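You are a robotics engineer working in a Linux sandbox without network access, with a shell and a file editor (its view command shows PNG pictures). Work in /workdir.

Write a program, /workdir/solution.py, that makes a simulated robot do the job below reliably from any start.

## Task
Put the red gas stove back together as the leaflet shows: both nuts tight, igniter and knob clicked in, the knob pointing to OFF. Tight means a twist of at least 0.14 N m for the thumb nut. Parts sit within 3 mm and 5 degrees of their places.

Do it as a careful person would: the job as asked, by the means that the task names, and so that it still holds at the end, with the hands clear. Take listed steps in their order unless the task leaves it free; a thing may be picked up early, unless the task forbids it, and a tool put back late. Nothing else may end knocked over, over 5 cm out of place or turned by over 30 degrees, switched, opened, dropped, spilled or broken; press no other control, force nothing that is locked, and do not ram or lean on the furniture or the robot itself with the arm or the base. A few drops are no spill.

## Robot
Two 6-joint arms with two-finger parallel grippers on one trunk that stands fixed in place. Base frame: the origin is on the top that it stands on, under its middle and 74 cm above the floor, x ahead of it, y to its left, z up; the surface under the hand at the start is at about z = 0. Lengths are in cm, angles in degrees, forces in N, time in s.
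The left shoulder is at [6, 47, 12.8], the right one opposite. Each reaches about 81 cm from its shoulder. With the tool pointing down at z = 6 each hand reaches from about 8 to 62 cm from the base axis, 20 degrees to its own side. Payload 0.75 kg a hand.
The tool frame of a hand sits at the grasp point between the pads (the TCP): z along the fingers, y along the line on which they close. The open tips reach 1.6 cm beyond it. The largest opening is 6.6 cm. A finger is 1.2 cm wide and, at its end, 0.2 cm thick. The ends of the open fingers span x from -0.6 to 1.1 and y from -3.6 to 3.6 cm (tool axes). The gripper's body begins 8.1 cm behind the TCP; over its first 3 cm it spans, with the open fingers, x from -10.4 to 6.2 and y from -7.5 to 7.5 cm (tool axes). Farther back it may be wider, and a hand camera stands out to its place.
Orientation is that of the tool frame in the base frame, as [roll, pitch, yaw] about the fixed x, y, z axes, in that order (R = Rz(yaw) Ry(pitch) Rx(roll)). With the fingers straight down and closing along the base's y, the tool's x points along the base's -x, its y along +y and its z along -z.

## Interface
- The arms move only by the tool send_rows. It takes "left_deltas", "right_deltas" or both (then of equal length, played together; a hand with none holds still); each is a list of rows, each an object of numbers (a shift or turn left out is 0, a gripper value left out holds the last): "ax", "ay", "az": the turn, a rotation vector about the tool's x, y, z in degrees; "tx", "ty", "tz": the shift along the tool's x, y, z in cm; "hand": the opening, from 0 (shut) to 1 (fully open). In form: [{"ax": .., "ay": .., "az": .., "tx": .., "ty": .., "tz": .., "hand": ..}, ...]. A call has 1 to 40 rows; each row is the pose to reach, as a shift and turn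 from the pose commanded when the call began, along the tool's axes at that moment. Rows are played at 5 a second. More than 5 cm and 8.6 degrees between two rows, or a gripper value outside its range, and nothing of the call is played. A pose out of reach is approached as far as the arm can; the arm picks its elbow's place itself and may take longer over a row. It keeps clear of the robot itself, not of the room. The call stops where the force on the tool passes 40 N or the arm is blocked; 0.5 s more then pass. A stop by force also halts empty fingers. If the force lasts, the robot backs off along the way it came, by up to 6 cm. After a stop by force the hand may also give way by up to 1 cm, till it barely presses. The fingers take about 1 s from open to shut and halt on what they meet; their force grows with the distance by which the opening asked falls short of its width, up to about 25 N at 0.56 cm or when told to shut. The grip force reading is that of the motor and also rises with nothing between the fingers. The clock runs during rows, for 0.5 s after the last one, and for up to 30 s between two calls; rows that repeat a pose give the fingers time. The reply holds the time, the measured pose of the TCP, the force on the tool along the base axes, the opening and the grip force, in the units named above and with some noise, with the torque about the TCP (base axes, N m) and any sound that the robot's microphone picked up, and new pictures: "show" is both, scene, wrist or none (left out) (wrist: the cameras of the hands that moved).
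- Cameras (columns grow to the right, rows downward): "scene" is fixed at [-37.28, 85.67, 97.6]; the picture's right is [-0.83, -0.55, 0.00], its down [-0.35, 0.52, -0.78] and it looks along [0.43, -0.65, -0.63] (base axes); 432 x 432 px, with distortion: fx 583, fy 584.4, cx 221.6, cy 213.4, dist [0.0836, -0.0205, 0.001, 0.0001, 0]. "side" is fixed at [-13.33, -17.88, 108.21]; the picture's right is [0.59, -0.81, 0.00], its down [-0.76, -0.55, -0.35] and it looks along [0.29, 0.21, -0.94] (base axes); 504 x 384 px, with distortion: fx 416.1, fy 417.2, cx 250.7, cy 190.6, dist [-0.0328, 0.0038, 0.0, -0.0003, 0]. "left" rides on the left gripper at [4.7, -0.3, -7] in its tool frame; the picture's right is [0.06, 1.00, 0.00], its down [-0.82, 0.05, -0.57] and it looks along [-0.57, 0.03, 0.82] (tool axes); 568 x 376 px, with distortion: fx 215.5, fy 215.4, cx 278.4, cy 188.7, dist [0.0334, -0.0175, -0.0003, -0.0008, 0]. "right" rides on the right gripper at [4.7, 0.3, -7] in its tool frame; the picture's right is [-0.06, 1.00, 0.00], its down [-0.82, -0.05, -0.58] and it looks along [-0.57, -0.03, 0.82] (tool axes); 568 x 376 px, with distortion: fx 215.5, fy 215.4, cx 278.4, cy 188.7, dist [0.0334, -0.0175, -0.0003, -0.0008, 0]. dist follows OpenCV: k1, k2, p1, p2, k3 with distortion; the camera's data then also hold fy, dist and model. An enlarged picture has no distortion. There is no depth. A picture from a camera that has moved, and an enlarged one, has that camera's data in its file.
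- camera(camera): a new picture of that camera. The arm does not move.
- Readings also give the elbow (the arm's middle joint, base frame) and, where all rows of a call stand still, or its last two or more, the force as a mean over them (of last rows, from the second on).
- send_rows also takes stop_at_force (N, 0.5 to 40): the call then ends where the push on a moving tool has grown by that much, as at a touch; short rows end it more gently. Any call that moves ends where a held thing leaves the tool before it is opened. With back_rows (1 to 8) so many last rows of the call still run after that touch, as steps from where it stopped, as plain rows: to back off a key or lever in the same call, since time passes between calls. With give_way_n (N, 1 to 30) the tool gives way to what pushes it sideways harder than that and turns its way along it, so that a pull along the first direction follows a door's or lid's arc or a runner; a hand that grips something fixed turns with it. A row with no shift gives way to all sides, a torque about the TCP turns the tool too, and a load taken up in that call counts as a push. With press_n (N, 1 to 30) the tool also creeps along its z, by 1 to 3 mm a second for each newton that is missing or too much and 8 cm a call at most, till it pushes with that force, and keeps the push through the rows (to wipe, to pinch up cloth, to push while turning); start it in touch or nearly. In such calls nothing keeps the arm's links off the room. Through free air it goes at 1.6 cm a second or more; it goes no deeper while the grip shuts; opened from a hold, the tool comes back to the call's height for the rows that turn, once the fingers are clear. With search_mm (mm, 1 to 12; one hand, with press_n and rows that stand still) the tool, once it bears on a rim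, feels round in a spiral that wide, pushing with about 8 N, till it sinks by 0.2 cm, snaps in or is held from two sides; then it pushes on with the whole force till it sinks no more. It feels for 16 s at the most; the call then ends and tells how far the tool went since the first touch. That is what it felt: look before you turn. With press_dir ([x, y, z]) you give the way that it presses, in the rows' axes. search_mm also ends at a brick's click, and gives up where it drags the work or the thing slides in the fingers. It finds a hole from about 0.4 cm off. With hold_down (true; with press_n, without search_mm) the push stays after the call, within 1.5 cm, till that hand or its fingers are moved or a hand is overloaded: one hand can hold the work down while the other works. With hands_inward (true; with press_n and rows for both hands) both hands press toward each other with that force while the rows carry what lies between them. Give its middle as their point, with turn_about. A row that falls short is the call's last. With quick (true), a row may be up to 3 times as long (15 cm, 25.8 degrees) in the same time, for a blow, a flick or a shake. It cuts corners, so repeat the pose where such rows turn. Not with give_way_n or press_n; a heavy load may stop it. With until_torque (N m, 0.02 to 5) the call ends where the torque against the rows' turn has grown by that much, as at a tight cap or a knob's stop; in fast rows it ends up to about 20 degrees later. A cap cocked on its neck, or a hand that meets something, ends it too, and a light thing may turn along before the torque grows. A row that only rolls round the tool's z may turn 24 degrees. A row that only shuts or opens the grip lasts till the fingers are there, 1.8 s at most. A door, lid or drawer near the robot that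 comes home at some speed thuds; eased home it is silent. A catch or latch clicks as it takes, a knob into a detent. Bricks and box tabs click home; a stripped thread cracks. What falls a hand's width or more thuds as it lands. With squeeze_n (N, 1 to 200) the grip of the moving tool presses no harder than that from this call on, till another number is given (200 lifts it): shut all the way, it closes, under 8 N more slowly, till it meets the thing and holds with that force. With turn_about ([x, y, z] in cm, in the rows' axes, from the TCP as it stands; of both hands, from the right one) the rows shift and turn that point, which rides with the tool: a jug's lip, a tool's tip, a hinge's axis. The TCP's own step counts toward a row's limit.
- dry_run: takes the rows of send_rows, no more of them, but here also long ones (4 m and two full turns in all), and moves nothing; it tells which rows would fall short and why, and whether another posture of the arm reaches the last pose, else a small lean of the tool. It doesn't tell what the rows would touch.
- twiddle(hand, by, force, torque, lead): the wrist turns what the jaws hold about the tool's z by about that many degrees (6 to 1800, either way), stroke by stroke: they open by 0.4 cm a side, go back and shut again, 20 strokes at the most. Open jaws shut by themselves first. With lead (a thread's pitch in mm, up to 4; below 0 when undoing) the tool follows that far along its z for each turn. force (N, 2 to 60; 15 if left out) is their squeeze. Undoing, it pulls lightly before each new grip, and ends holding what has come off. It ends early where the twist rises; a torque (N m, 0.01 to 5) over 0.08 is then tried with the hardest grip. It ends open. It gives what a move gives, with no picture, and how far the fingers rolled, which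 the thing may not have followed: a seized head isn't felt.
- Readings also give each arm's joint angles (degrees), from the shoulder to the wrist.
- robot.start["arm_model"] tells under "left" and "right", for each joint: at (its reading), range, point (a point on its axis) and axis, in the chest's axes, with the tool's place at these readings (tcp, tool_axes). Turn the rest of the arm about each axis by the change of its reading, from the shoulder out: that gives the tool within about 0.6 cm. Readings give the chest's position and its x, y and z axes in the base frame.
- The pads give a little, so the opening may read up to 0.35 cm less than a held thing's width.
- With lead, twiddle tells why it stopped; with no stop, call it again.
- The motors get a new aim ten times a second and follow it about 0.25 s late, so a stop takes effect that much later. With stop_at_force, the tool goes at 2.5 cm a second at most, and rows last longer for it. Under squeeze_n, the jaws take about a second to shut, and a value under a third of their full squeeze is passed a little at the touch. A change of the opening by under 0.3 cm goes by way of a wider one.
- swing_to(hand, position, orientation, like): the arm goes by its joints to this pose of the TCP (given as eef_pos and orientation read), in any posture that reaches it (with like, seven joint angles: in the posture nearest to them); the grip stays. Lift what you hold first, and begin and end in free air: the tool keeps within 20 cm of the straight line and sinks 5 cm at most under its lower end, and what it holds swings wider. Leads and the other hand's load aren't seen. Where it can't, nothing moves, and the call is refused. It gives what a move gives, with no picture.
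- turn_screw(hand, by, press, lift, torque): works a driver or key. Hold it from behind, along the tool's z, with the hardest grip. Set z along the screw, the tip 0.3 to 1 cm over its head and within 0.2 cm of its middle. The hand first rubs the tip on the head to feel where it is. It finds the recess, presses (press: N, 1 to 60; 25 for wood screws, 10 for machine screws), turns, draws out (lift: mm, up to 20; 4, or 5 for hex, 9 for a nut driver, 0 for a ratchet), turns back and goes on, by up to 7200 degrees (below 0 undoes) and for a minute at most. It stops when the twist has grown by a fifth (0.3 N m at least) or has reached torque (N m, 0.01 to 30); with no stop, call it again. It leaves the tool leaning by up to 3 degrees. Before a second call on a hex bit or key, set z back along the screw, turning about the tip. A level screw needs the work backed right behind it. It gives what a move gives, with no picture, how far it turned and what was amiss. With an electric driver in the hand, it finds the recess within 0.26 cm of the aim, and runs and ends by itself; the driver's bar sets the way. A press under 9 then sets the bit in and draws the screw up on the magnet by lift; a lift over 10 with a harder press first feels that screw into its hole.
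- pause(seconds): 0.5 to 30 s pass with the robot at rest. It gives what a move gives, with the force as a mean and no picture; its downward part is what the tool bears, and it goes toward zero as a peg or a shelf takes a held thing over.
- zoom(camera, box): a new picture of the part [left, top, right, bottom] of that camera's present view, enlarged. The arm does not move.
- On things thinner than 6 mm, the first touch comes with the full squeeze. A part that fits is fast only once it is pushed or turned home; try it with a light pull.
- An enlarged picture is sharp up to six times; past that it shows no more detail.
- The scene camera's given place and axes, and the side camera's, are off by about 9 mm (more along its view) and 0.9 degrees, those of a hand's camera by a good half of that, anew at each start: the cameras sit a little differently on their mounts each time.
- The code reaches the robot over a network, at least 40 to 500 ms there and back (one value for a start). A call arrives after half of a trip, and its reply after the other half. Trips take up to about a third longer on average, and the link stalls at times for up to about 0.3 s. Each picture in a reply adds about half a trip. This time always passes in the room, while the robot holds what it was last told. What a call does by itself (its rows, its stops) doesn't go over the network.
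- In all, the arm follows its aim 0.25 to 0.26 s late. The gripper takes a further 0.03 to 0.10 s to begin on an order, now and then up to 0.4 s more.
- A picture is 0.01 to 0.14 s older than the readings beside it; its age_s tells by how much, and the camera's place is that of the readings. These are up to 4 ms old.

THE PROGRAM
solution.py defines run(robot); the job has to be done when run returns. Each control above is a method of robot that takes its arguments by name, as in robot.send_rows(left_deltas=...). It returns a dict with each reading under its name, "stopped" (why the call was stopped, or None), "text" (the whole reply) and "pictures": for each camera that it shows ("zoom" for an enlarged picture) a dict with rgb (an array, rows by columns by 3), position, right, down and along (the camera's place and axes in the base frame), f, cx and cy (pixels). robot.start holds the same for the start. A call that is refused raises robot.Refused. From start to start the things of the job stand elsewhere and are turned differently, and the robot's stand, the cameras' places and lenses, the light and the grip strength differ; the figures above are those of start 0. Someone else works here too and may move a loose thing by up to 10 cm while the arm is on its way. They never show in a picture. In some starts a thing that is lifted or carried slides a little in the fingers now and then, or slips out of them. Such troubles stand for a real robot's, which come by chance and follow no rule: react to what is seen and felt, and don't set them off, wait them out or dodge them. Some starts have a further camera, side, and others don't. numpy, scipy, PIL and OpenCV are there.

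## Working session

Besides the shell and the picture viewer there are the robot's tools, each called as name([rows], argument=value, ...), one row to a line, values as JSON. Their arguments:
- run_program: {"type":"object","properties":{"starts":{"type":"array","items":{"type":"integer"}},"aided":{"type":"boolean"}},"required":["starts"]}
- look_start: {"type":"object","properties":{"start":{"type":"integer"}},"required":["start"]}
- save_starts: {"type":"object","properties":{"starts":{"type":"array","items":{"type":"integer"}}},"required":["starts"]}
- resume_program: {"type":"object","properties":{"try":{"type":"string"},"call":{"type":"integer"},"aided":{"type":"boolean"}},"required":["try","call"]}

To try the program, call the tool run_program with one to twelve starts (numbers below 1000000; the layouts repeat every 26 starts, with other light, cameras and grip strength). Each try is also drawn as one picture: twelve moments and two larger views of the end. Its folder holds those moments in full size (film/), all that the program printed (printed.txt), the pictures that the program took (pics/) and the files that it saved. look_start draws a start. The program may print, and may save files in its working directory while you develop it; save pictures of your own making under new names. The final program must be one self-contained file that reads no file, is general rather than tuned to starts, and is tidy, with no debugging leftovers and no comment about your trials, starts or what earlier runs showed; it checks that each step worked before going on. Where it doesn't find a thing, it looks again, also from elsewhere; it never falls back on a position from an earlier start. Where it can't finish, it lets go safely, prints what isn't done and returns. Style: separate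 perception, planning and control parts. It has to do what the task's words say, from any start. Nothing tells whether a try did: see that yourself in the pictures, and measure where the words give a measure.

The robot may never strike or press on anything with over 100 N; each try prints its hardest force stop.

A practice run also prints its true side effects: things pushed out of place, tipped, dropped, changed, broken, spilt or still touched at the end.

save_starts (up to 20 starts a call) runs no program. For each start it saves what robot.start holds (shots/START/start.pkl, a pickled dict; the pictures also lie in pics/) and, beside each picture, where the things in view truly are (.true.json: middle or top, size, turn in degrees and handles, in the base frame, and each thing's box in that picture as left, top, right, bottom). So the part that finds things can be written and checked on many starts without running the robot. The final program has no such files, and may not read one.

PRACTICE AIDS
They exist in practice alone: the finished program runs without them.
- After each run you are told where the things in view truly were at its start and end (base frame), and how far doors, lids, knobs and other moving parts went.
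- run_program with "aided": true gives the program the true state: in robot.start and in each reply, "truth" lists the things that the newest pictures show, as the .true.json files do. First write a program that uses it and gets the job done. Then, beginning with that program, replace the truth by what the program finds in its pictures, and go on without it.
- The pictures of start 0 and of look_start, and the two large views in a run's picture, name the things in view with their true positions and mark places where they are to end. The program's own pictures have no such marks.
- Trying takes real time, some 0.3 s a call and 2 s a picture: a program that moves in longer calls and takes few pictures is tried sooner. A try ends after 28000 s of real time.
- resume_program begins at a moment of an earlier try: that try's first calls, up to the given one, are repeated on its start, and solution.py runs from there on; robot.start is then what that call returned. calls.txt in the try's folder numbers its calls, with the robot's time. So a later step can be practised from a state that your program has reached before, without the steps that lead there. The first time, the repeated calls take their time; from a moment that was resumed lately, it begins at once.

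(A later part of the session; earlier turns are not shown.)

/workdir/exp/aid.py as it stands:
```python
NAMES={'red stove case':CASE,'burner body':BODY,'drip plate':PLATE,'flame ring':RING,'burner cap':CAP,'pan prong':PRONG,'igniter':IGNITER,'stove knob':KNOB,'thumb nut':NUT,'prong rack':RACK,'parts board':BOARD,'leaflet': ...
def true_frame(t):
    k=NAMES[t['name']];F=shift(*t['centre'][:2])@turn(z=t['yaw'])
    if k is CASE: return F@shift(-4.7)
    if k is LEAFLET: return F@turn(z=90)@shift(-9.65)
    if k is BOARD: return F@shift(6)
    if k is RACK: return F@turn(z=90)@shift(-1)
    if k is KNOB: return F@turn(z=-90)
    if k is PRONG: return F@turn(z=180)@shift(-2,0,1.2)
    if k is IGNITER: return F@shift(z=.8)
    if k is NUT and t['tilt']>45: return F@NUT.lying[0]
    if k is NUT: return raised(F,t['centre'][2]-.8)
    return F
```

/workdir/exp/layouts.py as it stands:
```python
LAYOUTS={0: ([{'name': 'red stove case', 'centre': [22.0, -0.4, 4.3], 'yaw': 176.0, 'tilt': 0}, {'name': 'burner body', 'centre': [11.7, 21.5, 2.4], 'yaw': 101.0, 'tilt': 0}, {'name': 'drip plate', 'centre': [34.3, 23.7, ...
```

run_program(starts=[246,247,248,249,250,251,252,253,254,255,268,269], aided=false)

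```text
start 246: the program ran to its end; ended at 899 s after 290 calls; force stops 0; side effects: none; picture: runs/028_start246/film.png
truly, at the start (base frame, cm): red stove case middle [38.9, -7.3, 4.3], turned -95.0 degrees; burner body middle [18.9, 14.4, 2.4], turned 4.0 degrees; drip plate middle [41.7, 26.5, 1.0], turned -89.0 degrees; flame ring middle [24.4, 40.5, 0.9], turned -171.0 degrees; burner cap middle [12.5, -5.9, 0.8], turned -12.0 degrees; pan prong middle [46.0, -27.0, 3.4], turned -173.0 degrees; pan prong middle [46.5, -31.0, 3.4], turned -173.0 degrees; pan prong middle [47.0, -35.0, 3.4], turned -173.0 degrees; pan prong middle [47.4, -38.9, 3.4], turned -173.0 degrees; igniter middle [30.2, -45.0, 3.6], turned -90.0 degrees; stove knob middle [22.2, -19.6, 1.4], turned -143.0 degrees; thumb nut middle [12.7, -22.5, 0.8], turned 127.0 degrees; thumb nut middle [29.6, -31.2, 1.4], turned -149.0 degrees; parts board middle [30.3, -39.0, 1.0], turned -90.0 degrees; prong rack middle [45.7, -33.1, 1.2], turned -83.0 degrees
truly, at the end (base frame, cm): red stove case middle [39.1, -7.2, 4.3], turned -96.0 degrees; burner body middle [39.6, -2.5, 5.0], turned 84.0 degrees; drip plate middle [41.7, 26.5, 1.0], turned -89.0 degrees; flame ring middle [24.4, 40.5, 0.9], turned -171.0 degrees; burner cap middle [12.5, -5.9, 0.8], turned -12.0 degrees; pan prong middle [46.0, -27.0, 3.4], turned -173.0 degrees; pan prong middle [46.5, -31.0, 3.4], turned -173.0 degrees; pan prong middle [47.0, -35.0, 3.4], turned -173.0 degrees; pan prong middle [47.4, -38.9, 3.4], turned -173.0 degrees; igniter middle [39.2, -6.5, 5.7], turned -36.0 degrees; stove knob middle [22.2, -19.6, 1.4], turned -143.0 degrees; thumb nut middle [33.8,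 -2.0, 3.7], turned -138.0 degrees; thumb nut middle [29.6, -31.2, 1.4], turned -149.0 degrees; parts board middle [30.4, -39.0, 1.0], turned -89.0 degrees; prong rack middle [45.7, -33.1, 1.2], turned -83.0 degrees
Giving up: the thumb nut is nowhere to be seen. Not fitted: second nut, drip plate, flame ring, burner cap, first prong, second prong, third prong, fourth prong, knob.

start 247: the program ran to its end; ended at 1658 s after 631 calls; force stops 0; side effects: none; picture: runs/028_start247/film.png
truly, at the start (base frame, cm): red stove case middle [32.2, 5.1, 4.3], turned -89.0 degrees; burner body middle [4.1, 20.3, 2.4], turned -176.0 degrees; drip plate middle [41.9, 34.5, 1.0], turned 54.0 degrees; flame ring middle [23.3, 39.1, 0.9], turned -28.0 degrees; burner cap middle [3.4, -23.1, 0.8], turned -131.0 degrees; pan prong middle [43.5, -20.5, 3.4], turned 178.0 degrees; pan prong middle [43.3, -24.5, 3.4], turned 178.0 degrees; pan prong middle [43.2, -28.5, 3.4], turned 178.0 degrees; pan prong middle [43.0, -32.5, 3.4], turned 178.0 degrees; igniter middle [33.1, -40.7, 3.6], turned -95.0 degrees; stove knob middle [23.9, -29.2, 1.4], turned -85.0 degrees; thumb nut middle [19.3, -14.4, 0.8], turned -118.0 degrees; thumb nut middle [14.5, -22.5, 0.8], turned 1.0 degrees; leaflet middle [60.9, -3.8, 13.3], turned -89.0 degrees; parts board middle [33.6, -34.7, 1.0], turned -95.0 degrees; prong rack middle [42.2, -26.5, 1.2], turned -92.0 degrees
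truly, at the end (base frame, cm): red stove case middle [33.3, 4.7, 4.3], turned -92.0 degrees; burner body middle [33.5, 9.3, 5.0], turned -92.0 degrees; drip plate middle [33.4, 9.3, 7.0], turned -2.0 degrees; flame ring middle [33.6, 9.3, 7.6], turned -60.0 degrees; burner cap middle [33.5, 9.4, 8.6], turned 168.0 degrees; pan prong middle [27.5, 3.9, 8.5], turned -137.0 degrees; pan prong middle [38.7, 3.5, 8.4], turned -47.0 degrees; pan prong middle [28.0, 15.2, 8.5], turned 133.0 degrees; pan prong middle [39.3, 14.7, 8.5], turned 43.0 degrees; igniter middle [33.4, 5.4, 5.7], turned -47.0 degrees; stove knob middle [25.7, -5.1, 8.0], turned -92.0 degrees; thumb nut middle [39.3, 9.2, 3.7], turned -176.0 degrees; thumb nut middle [27.7, 9.6, 3.7], turned -63.0 degrees; parts board middle [33.7, -34.7, 1.0], turned -95.0 degrees; prong rack middle [42.4, -26.5, 1.2], turned -92.0 degrees
The stove is put together.

start 248: the program ran to its end; ended at 1260 s after 444 calls; force stops 1, the hardest at 40 N; side effects: none; picture: runs/028_start248/film.png
truly, at the start (base frame, cm): red stove case middle [29.8, -5.4, 4.3], turned 1.0 degrees; burner body middle [14.3, 13.9, 2.4], turned 113.0 degrees; drip plate middle [33.5, 23.7, 1.0], turned -94.0 degrees; flame ring middle [8.6, 30.2, 0.9], turned 11.0 degrees; burner cap middle [13.9, -24.1, 0.8], turned -161.0 degrees; pan prong middle [44.7, -32.3, 3.4], turned 161.0 degrees; pan prong middle [43.4, -36.0, 3.4], turned 161.0 degrees; pan prong middle [42.1, -39.8, 3.4], turned 161.0 degrees; pan prong middle [40.8, -43.6, 3.4], turned 161.0 degrees; igniter middle [30.2, -41.7, 3.6], turned -78.0 degrees; stove knob middle [25.0, -55.3, 1.4], turned -9.0 degrees; thumb nut middle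 [41.1, -19.9, 0.8], turned -83.0 degrees; thumb nut middle [30.9, -21.9, 0.8], turned 7.0 degrees; prong rack middle [41.8, -37.6, 1.2], turned -109.0 degrees; parts board middle [29.0, -35.9, 1.0], turned -78.0 degrees; leaflet middle [56.3, -2.9, 13.3], turned -89.0 degrees
truly, at the end (base frame, cm): red stove case middle [29.9, -5.3, 4.3], turned 1.0 degrees; burner body middle [25.3, -5.4, 5.0], turned -179.0 degrees; drip plate middle [25.2, -5.4, 7.0], turned -89.0 degrees; flame ring middle [25.3, -5.4, 7.6], turned 90.0 degrees; burner cap middle [25.2, -5.5, 8.6], turned -175.0 degrees; pan prong middle [19.6, -11.1, 8.5], turned -134.0 degrees; pan prong middle [31.0, -11.0, 8.5], turned -44.0 degrees; pan prong middle [19.5, 0.1, 8.5], turned 136.0 degrees; pan prong middle [30.9, 0.3, 8.5], turned 46.0 degrees; igniter middle [29.2, -5.3, 5.7], turned -29.0 degrees; stove knob middle [40.1, -12.4, 8.0], turned 1.0 degrees; thumb nut middle [25.2, 0.4, 3.7], turned 132.0 degrees; thumb nut middle [25.3, -11.2, 3.7], turned -117.0 degrees; parts board middle [29.0, -35.8, 1.0], turned -78.0 degrees; prong rack middle [41.9, -37.6, 1.2], turned -109.0 degrees
The stove is put together.

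start 249: the program ran to its end; ended at 1423 s after 451 calls; force stops 0; side effects: none; picture: runs/028_start249/film.png
truly, at the start (base frame, cm): red stove case middle [35.7, 0.1, 4.3], turned 80.0 degrees; burner body middle [2.3, 14.3, 2.4], turned -112.0 degrees; drip plate middle [44.9, 33.4, 1.0], turned 85.0 degrees; flame ring middle [14.6, 35.3, 0.9], turned -157.0 degrees; burner cap middle [22.7, -24.3, 0.8], turned 30.0 degrees; pan prong middle [41.6, -23.6, 3.4], turned -176.0 degrees; pan prong middle [41.9, -27.5, 3.4], turned -176.0 degrees; pan prong middle [42.2, -31.5, 3.4], turned -176.0 degrees; pan prong middle [42.5, -35.5, 3.4], turned -176.0 degrees; igniter middle [31.3, -36.1, 3.6], turned -95.0 degrees; stove knob middle [10.3, -19.3, 1.4], turned -10.0 degrees; thumb nut middle [5.3, -29.3, 0.8], turned 106.0 degrees; thumb nut middle [17.5, -6.5, 0.8], turned -76.0 degrees; parts board middle [31.8, -30.1, 1.0], turned -95.0 degrees; prong rack middle [41.0, -29.6, 1.2], turned -86.0 degrees; leaflet middle [62.9, 0.0, 13.3], turned -90.0 degrees
truly, at the end (base frame, cm): red stove case middle [35.6, 0.3, 4.3], turned 80.0 degrees; burner body middle [34.8, -4.4, 5.0], turned -100.0 degrees; drip plate middle [34.7, -4.4, 7.0], turned -10.0 degrees; flame ring middle [34.8, -4.3, 7.6], turned -46.0 degrees; burner cap middle [34.7, -4.4, 8.6], turned 21.0 degrees; pan prong middle [28.1, -8.9, 8.5], turned -145.0 degrees; pan prong middle [39.2, -10.9, 8.5], turned -55.0 degrees; pan prong middle [30.1, 2.2, 8.5], turned 125.0 degrees; pan prong middle [41.3, 0.2, 8.5], turned 35.0 degrees; igniter middle [35.5, -0.4, 5.7], turned -71.0 degrees; stove knob middle [44.5, 8.9, 8.0], turned 80.0 degrees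; thumb nut middle [40.5, -5.4, 3.7], turned -134.0 degrees; thumb nut middle [29.1, -3.3, 3.7], turned -162.0 degrees; parts board middle [31.8, -30.1, 1.0], turned -94.0 degrees; prong rack middle [41.4, -29.4, 1.2], turned -85.0 degrees
The stove is put together.

start 250: the program ran to its end; ended at 1816 s after 603 calls; force stops 0; side effects: none; picture: runs/028_start250/film.png
truly, at the start (base frame, cm): red stove case middle [34.9, 11.2, 4.3], turned -86.0 degrees; burner body middle [18.9, 36.0, 2.4], turned 179.0 degrees; drip plate middle [41.7, 38.9, 1.0], turned -90.0 degrees; flame ring middle [43.0, 56.3, 0.9], turned -110.0 degrees; burner cap middle [9.5, -4.7, 0.8], turned 156.0 degrees; pan prong middle [43.2, -16.8, 3.4], turned -177.0 degrees; pan prong middle [43.3, -20.8, 3.4], turned -177.0 degrees; pan prong middle [43.5, -24.8, 3.4], turned -177.0 degrees; pan prong middle [43.7, -28.8, 3.4], turned -177.0 degrees; igniter middle [20.1, -23.5, 3.6], turned -110.0 degrees; stove knob middle [12.1, 4.8, 1.4], turned -96.0 degrees; thumb nut middle [48.8, -7.8, 0.8], turned -80.0 degrees; thumb nut middle [60.6, -16.5, 0.8], turned 80.0 degrees; parts board middle [22.2, -17.9, 1.0], turned -110.0 degrees; prong rack middle [42.4, -22.8, 1.2], turned -87.0 degrees; leaflet middle [62.9, 10.0, 13.3], turned -90.0 degrees
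truly, at the end (base frame, cm): red stove case middle [35.1, 11.5, 4.3], turned -87.0 degrees; burner body middle [34.8, 16.1, 5.0], turned 93.0 degrees; drip plate middle [34.7, 16.0, 7.0], turned -87.0 degrees; flame ring middle [34.9, 16.2, 7.6], turned -168.0 degrees; burner cap middle [35.0, 16.2, 8.6], turned 145.0 degrees; pan prong middle [29.3, 10.0, 8.5], turned -132.0 degrees; pan prong middle [40.6, 10.7, 8.4], turned -42.0 degrees; pan prong middle [28.7, 21.4, 8.5], turned 138.0 degrees; pan prong middle [40.0, 22.0, 8.5], turned 48.0 degrees; igniter middle [35.1, 12.2, 5.7], turned -87.0 degrees; stove knob middle [28.4, 1.0, 8.0], turned -87.0 degrees; thumb nut middle [29.0, 15.9, 3.7], turned -116.0 degrees; thumb nut middle [40.6, 16.5, 3.7], turned -115.0 degrees; prong rack middle [42.5, -22.8, 1.2], turned -88.0 degrees; parts board middle [22.1, -18.0, 1.0], turned -111.0 degrees
The stove is put together.

start 251: the program ran to its end; ended at 1421 s after 561 calls; force stops 0; side effects: none; picture: runs/028_start251/film.png
truly, at the start (base frame, cm): red stove case middle [37.1, -0.1, 4.3], turned -103.0 degrees; burner body middle [14.2, 20.7, 2.4], turned -139.0 degrees; drip plate middle [35.6, 32.6, 1.0], turned -93.0 degrees; flame ring middle [19.3, 39.1, 0.9], turned -11.0 degrees; burner cap middle [6.2, -11.9, 0.8], turned 62.0 degrees; pan prong middle [42.7, -23.5, 3.4], turned 180.0 degrees; pan prong middle [42.7, -27.5, 3.4], turned 180.0 degrees; pan prong middle [42.7, -31.5, 3.4], turned 180.0 degrees; pan prong middle [42.7, -35.5, 3.4], turned 180.0 degrees; igniter middle [32.1, -33.8, 3.6], turned -77.0 degrees; stove knob middle [15.3, -10.2, 1.4], turned 89.0 degrees; thumb nut middle [10.7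, -19.1, 0.8], turned -65.0 degrees; thumb nut middle [18.9, 5.4, 0.8], turned -111.0 degrees; parts board middle [30.7, -27.9, 1.0], turned -77.0 degrees; prong rack middle [41.7, -29.5, 1.2], turned -90.0 degrees; leaflet middle [62.9, 0.0, 13.3], turned -90.0 degrees
truly, at the end (base frame, cm): red stove case middle [36.4, -0.3, 4.3], turned -100.0 degrees; burner body middle [37.2, 4.3, 5.0], turned -100.0 degrees; drip plate middle [37.3, 4.2, 7.0], turned -100.0 degrees; flame ring middle [37.2, 4.3, 7.6], turned -20.0 degrees; burner cap middle [37.2, 4.4, 8.6], turned 68.0 degrees; pan prong middle [30.8, -0.4, 8.5], turned -145.0 degrees; pan prong middle [42.0, -2.3, 8.5], turned -55.0 degrees; pan prong middle [32.7, 10.8, 8.5], turned 126.0 degrees; pan prong middle [43.8, 8.9, 8.5], turned 35.0 degrees; igniter middle [36.6, 0.4, 5.7], turned -40.0 degrees; stove knob middle [27.6, -9.0, 8.0], turned -100.0 degrees; thumb nut middle [31.5, 5.3, 3.7], turned 74.0 degrees; thumb nut middle [43.0, 3.3, 3.7], turned 76.0 degrees; parts board middle [30.7, -28.0, 1.0], turned -77.0 degrees; prong rack middle [41.8, -29.9, 1.2], turned -90.0 degrees
Trying again: stopped in row 8 (left hand): the held thing left the tool.
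The stove is put together.

start 252: the program ran to its end; ended at 1223 s after 464 calls; force stops 0; side effects: none; picture: runs/028_start252/film.png
truly, at the start (base frame, cm): red stove case middle [29.9, -1.2, 4.3], turned -91.0 degrees; burner body middle [15.9, 33.3, 2.4], turned -80.0 degrees; drip plate middle [36.7, 25.3, 1.0], turned -93.0 degrees; flame ring middle [19.2, 21.6, 0.9], turned 19.0 degrees; burner cap middle [7.8, -15.3, 0.8], turned -21.0 degrees; pan prong middle [41.2, -28.2, 3.4], turned -167.0 degrees; pan prong middle [42.1, -32.1, 3.4], turned -167.0 degrees; pan prong middle [43.0, -36.0, 3.4], turned -167.0 degrees; pan prong middle [43.9, -39.9, 3.4], turned -167.0 degrees; igniter middle [26.5, -37.7, 3.6], turned -87.0 degrees; stove knob middle [20.3, -45.1, 1.4], turned -58.0 degrees; thumb nut middle [50.6, -29.2, 0.8], turned 67.0 degrees; thumb nut middle [27.4, -46.1, 0.8], turned -126.0 degrees; prong rack middle [41.6, -34.2, 1.2], turned -77.0 degrees; parts board middle [26.2, -31.7, 1.0], turned -87.0 degrees
truly, at the end (base frame, cm): red stove case middle [30.1, -1.1, 4.3], turned -91.0 degrees; burner body middle [30.3, 3.5, 5.0], turned -91.0 degrees; drip plate middle [30.3, 3.6, 7.0], turned -91.0 degrees; flame ring middle [30.2, 3.5, 7.6], turned 17.0 degrees; burner cap middle [30.2, 3.6, 8.6], turned -52.0 degrees; pan prong middle [24.4, -1.9, 8.5], turned -137.0 degrees; pan prong middle [35.8, -2.2, 8.5], turned -46.0 degrees; pan prong middle [24.7, 9.5, 8.5], turned 133.0 degrees; pan prong middle [36.0, 9.1, 8.5], turned 44.0 degrees; igniter middle [30.1, -0.4, 5.7], turned -45.0 degrees; stove knob middle [22.7, -11.1, 8.0], turned -91.0 degrees; thumb nut middle [36.0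, 3.4, 3.7], turned -85.0 degrees; thumb nut middle [24.4, 3.7, 3.7], turned 116.0 degrees; parts board middle [26.2, -31.7, 1.0], turned -87.0 degrees; prong rack middle [41.4, -34.4, 1.2], turned -77.0 degrees
The stove is put together.

start 253: the program ran to its end; ended at 1338 s after 545 calls; force stops 0; side effects: none; picture: runs/028_start253/film.png
truly, at the start (base frame, cm): red stove case middle [25.6, 5.4, 4.3], turned 0.0 degrees; burner body middle [10.0, 26.2, 2.4], turned -131.0 degrees; drip plate middle [39.2, 32.2, 1.0], turned -73.0 degrees; flame ring middle [19.4, 39.3, 0.9], turned -49.0 degrees; burner cap middle [6.6, -16.5, 0.8], turned 95.0 degrees; pan prong middle [44.0, -27.7, 3.4], turned 174.0 degrees; pan prong middle [43.5, -31.7, 3.4], turned 174.0 degrees; pan prong middle [43.1, -35.7, 3.4], turned 174.0 degrees; pan prong middle [42.7, -39.6, 3.4], turned 174.0 degrees; igniter middle [24.2, -33.1, 3.6], turned -72.0 degrees; stove knob middle [36.8, -14.0, 1.4], turned 74.0 degrees; thumb nut middle [21.3, -9.2, 0.8], turned 47.0 degrees; thumb nut middle [30.9, -21.4, 0.8], turned 92.0 degrees; leaflet middle [60.1, -7.2, 13.3], turned -89.0 degrees; parts board middle [22.4, -27.4, 1.0], turned -72.0 degrees; prong rack middle [42.3, -33.6, 1.2], turned -96.0 degrees
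truly, at the end (base frame, cm): red stove case middle [25.4, 5.3, 4.3], turned 0.0 degrees; burner body middle [20.6, 5.2, 5.0], turned -180.0 degrees; drip plate middle [20.5, 5.4, 7.0], turned -90.0 degrees; flame ring middle [20.7, 5.2, 7.6], turned -64.0 degrees; burner cap middle [20.7, 5.2, 8.6], turned 81.0 degrees; pan prong middle [14.9, -0.3, 8.5], turned -135.0 degrees; pan prong middle [26.2, -0.3, 8.5], turned -45.0 degrees; pan prong middle [14.9, 11.1, 8.5], turned 136.0 degrees; pan prong middle [26.2, 11.0, 8.5], turned 45.0 degrees; igniter middle [24.7, 5.3, 5.7], turned -30.0 degrees; stove knob middle [35.5, -1.9, 8.0], turned 0.0 degrees; thumb nut middle [20.7, 11.1, 3.7], turned -80.0 degrees; thumb nut middle [20.7, -0.5, 3.7], turned -5.0 degrees; prong rack middle [42.6, -33.5, 1.2], turned -95.0 degrees; parts board middle [22.5, -27.3, 1.0], turned -72.0 degrees
Trying again: the pan prong does not sit right.
The stove is put together.

start 254: the program ran to its end; ended at 1635 s after 526 calls; force stops 0; side effects: none; picture: runs/028_start254/film.png
truly, at the start (base frame, cm): red stove case middle [35.3, -7.4, 4.3], turned -97.0 degrees; burner body middle [14.1, 6.6, 2.4], turned 161.0 degrees; drip plate middle [39.1, 27.7, 1.0], turned -75.0 degrees; flame ring middle [3.2, 13.6, 0.9], turned -115.0 degrees; burner cap middle [21.9, -28.5, 0.8], turned -15.0 degrees; pan prong middle [41.8, -29.6, 3.4], turned -173.0 degrees; pan prong middle [42.2, -33.6, 3.4], turned -173.0 degrees; pan prong middle [42.7, -37.5, 3.4], turned -173.0 degrees; pan prong middle [43.2, -41.5, 3.4], turned -173.0 degrees; igniter middle [32.0, -46.0, 3.6], turned -90.0 degrees; stove knob middle [40.7, -54.2, 1.4], turned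 -60.0 degrees; thumb nut middle [16.5, -36.0, 0.8], turned 145.0 degrees; thumb nut middle [58.9, -40.8, 0.8], turned -172.0 degrees; parts board middle [32.0, -40.0, 1.0], turned -90.0 degrees; prong rack middle [41.5, -35.7, 1.2], turned -83.0 degrees; leaflet middle [60.3, -12.4, 13.3], turned -88.0 degrees
truly, at the end (base frame, cm): red stove case middle [35.4, -7.1, 4.3], turned -98.0 degrees; burner body middle [36.1, -2.4, 5.0], turned 82.0 degrees; drip plate middle [36.2, -2.3, 7.0], turned -98.0 degrees; flame ring middle [36.1, -2.4, 7.6], turned -108.0 degrees; burner cap middle [36.1, -2.4, 8.6], turned -8.0 degrees; pan prong middle [29.8, -7.2, 8.5], turned -143.0 degrees; pan prong middle [41.0, -8.7, 8.5], turned -53.0 degrees; pan prong middle [31.4, 4.1, 8.5], turned 128.0 degrees; pan prong middle [42.6, 2.5, 8.5], turned 37.0 degrees; igniter middle [35.5, -6.4, 5.7], turned -38.0 degrees; stove knob middle [26.9, -16.1, 8.0], turned -98.0 degrees; thumb nut middle [30.3, -1.7, 3.7], turned 21.0 degrees; thumb nut middle [41.8, -3.2, 3.7], turned 60.0 degrees; parts board middle [32.0, -40.0, 1.0], turned -90.0 degrees; prong rack middle [41.5, -35.7, 1.2], turned -83.0 degrees
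The stove is put together.

start 255: the program ran to its end; ended at 1538 s after 529 calls; force stops 0; side effects: none; picture: runs/028_start255/film.png
truly, at the start (base frame, cm): red stove case middle [32.4, 4.0, 4.3], turned -88.0 degrees; burner body middle [15.1, 16.3, 2.4], turned 175.0 degrees; drip plate middle [34.4, 37.4, 1.0], turned -74.0 degrees; flame ring middle [11.3, 34.5, 0.9], turned -115.0 degrees; burner cap middle [31.7, -39.8, 0.8], turned 114.0 degrees; pan prong middle [36.4, -15.3, 3.4], turned -171.0 degrees; pan prong middle [37.0, -19.2, 3.4], turned -171.0 degrees; pan prong middle [37.7, -23.2, 3.4], turned -171.0 degrees; pan prong middle [38.3, -27.1, 3.4], turned -171.0 degrees; igniter middle [24.6, -29.2, 3.6], turned -87.0 degrees; stove knob middle [8.0, -28.1, 1.4], turned 2.0 degrees; thumb nut middle [47.0, -19.8, 0.8], turned -51.0 degrees; thumb nut middle [47.3, -38.5, 0.8], turned -127.0 degrees; prong rack middle [36.4, -21.4, 1.2], turned -81.0 degrees; leaflet middle [57.9, 5.0, 13.3], turned -90.0 degrees; parts board middle [24.3, -23.2, 1.0], turned -87.0 degrees
truly, at the end (base frame, cm): red stove case middle [32.0, 3.8, 4.3], turned -86.0 degrees; burner body middle [31.7, 8.4, 5.0], turned 94.0 degrees; drip plate middle [31.6, 8.4, 7.0], turned -86.0 degrees; flame ring middle [31.7, 8.5, 7.6], turned -96.0 degrees; burner cap middle [31.7, 8.5, 8.6], turned 164.0 degrees; pan prong middle [26.4, 2.3, 8.5], turned -131.0 degrees; pan prong middle [37.6, 3.1, 8.5], turned -41.0 degrees; pan prong middle [25.6, 13.6, 8.5], turned 139.0 degrees; pan prong middle [36.9, 14.4, 8.5], turned 49.0 degrees; igniter middle [31.9, 4.5, 5.7], turned -71.0 degrees; stove knob middle [25.5, -6.8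, 8.0], turned -86.0 degrees; thumb nut middle [37.4, 8.9, 3.7], turned -14.0 degrees; thumb nut middle [25.9, 8.1, 3.7], turned 79.0 degrees; parts board middle [24.3, -23.2, 1.0], turned -87.0 degrees; prong rack middle [36.4, -21.4, 1.2], turned -80.0 degrees
The stove is put together.

start 268: the program ran to its end; ended at 1471 s after 522 calls; force stops 0; side effects: none; picture: runs/028_start268/film.png
truly, at the start (base frame, cm): red stove case middle [33.0, 0.2, 4.3], turned -90.0 degrees; burner body middle [15.4, 29.5, 2.4], turned 28.0 degrees; drip plate middle [38.9, 30.2, 1.0], turned -6.0 degrees; flame ring middle [14.8, 3.3, 0.9], turned -76.0 degrees; burner cap middle [10.6, -10.0, 0.8], turned 152.0 degrees; pan prong middle [44.1, -19.5, 3.4], turned 177.0 degrees; pan prong middle [43.9, -23.5, 3.4], turned 177.0 degrees; pan prong middle [43.8, -27.5, 3.4], turned 177.0 degrees; pan prong middle [43.6, -31.5, 3.4], turned 177.0 degrees; igniter middle [30.8, -32.4, 3.6], turned -106.0 degrees; stove knob middle [13.9, -20.9, 1.4], turned -149.0 degrees; thumb nut middle [48.1, -6.2, 0.8], turned 138.0 degrees; thumb nut middle [19.9, -43.4, 0.8], turned -5.0 degrees; parts board middle [32.5, -26.7, 1.0], turned -106.0 degrees; prong rack middle [42.9, -25.5, 1.2], turned -93.0 degrees
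truly, at the end (base frame, cm): red stove case middle [33.6, -0.3, 4.3], turned -92.0 degrees; burner body middle [33.8, 4.4, 5.0], turned 88.0 degrees; drip plate middle [33.8, 4.3, 7.0], turned -3.0 degrees; flame ring middle [33.8, 4.3, 7.6], turned -71.0 degrees; burner cap middle [33.8, 4.2, 8.6], turned 178.0 degrees; pan prong middle [27.9, -1.1, 8.5], turned -138.0 degrees; pan prong middle [39.3, -1.5, 8.5], turned -47.0 degrees; pan prong middle [28.4, 10.2, 8.5], turned 132.0 degrees; pan prong middle [39.7, 9.8, 8.5], turned 42.0 degrees; igniter middle [33.6, 0.4, 5.7], turned -78.0 degrees; stove knob middle [26.0, -10.1, 8.0], turned -92.0 degrees; thumb nut middle [28.0, 4.7, 3.7], turned 172.0 degrees; thumb nut middle [39.6, 4.2, 3.7], turned -12.0 degrees; parts board middle [32.6, -26.5, 1.0], turned -106.0 degrees; prong rack middle [43.0, -25.5, 1.2], turned -92.0 degrees
Trying again: stopped in row 7 (right hand): the held thing left the tool.
The stove is put together.

start 269: the program ran to its end; ended at 1300 s after 484 calls; force stops 0; side effects: none; picture: runs/028_start269/film.png
truly, at the start (base frame, cm): red stove case middle [27.6, 7.8, 4.3], turned 18.0 degrees; burner body middle [0.5, 19.6, 2.4], turned 65.0 degrees; drip plate middle [40.6, 43.0, 1.0], turned 61.0 degrees; flame ring middle [20.5, 42.6, 0.9], turned -101.0 degrees; burner cap middle [9.0, -22.5, 0.8], turned -166.0 degrees; pan prong middle [38.1, -14.1, 3.4], turned -166.0 degrees; pan prong middle [39.1, -17.9, 3.4], turned -166.0 degrees; pan prong middle [40.0, -21.8, 3.4], turned -166.0 degrees; pan prong middle [41.0, -25.7, 3.4], turned -166.0 degrees; igniter middle [24.6, -26.6, 3.6], turned -94.0 degrees; stove knob middle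 [29.5, -43.3, 1.4], turned 118.0 degrees; thumb nut middle [37.9, -35.9, 0.8], turned -108.0 degrees; thumb nut middle [15.4, -14.7, 0.8], turned -69.0 degrees; prong rack middle [38.6, -20.1, 1.2], turned -76.0 degrees; parts board middle [24.9, -20.6, 1.0], turned -94.0 degrees; leaflet middle [57.9, 5.0, 13.3], turned -90.0 degrees
truly, at the end (base frame, cm): red stove case middle [27.9, 8.1, 4.3], turned 18.0 degrees; burner body middle [23.5, 6.7, 5.0], turned 18.0 degrees; drip plate middle [23.5, 6.5, 7.0], turned 18.0 degrees; flame ring middle [23.5, 6.6, 7.6], turned -128.0 degrees; burner cap middle [23.5, 6.7, 8.6], turned -180.0 degrees; pan prong middle [19.9, -0.6, 8.5], turned -118.0 degrees; pan prong middle [30.6, 2.8, 8.5], turned -27.0 degrees; pan prong middle [16.4, 10.2, 8.5], turned 153.0 degrees; pan prong middle [27.2, 13.6, 8.5], turned 63.0 degrees; igniter middle [27.2, 7.8, 5.7], turned -87.0 degrees; stove knob middle [39.7, 4.3, 8.0], turned 18.0 degrees; thumb nut middle [21.7, 12.2, 3.7], turned -178.0 degrees; thumb nut middle [25.2, 1.1, 3.7], turned -177.0 degrees; parts board middle [24.9, -20.6, 1.0], turned -94.0 degrees; prong rack middle [38.7, -20.1, 1.2], turned -75.0 degrees
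The stove is put together.
```

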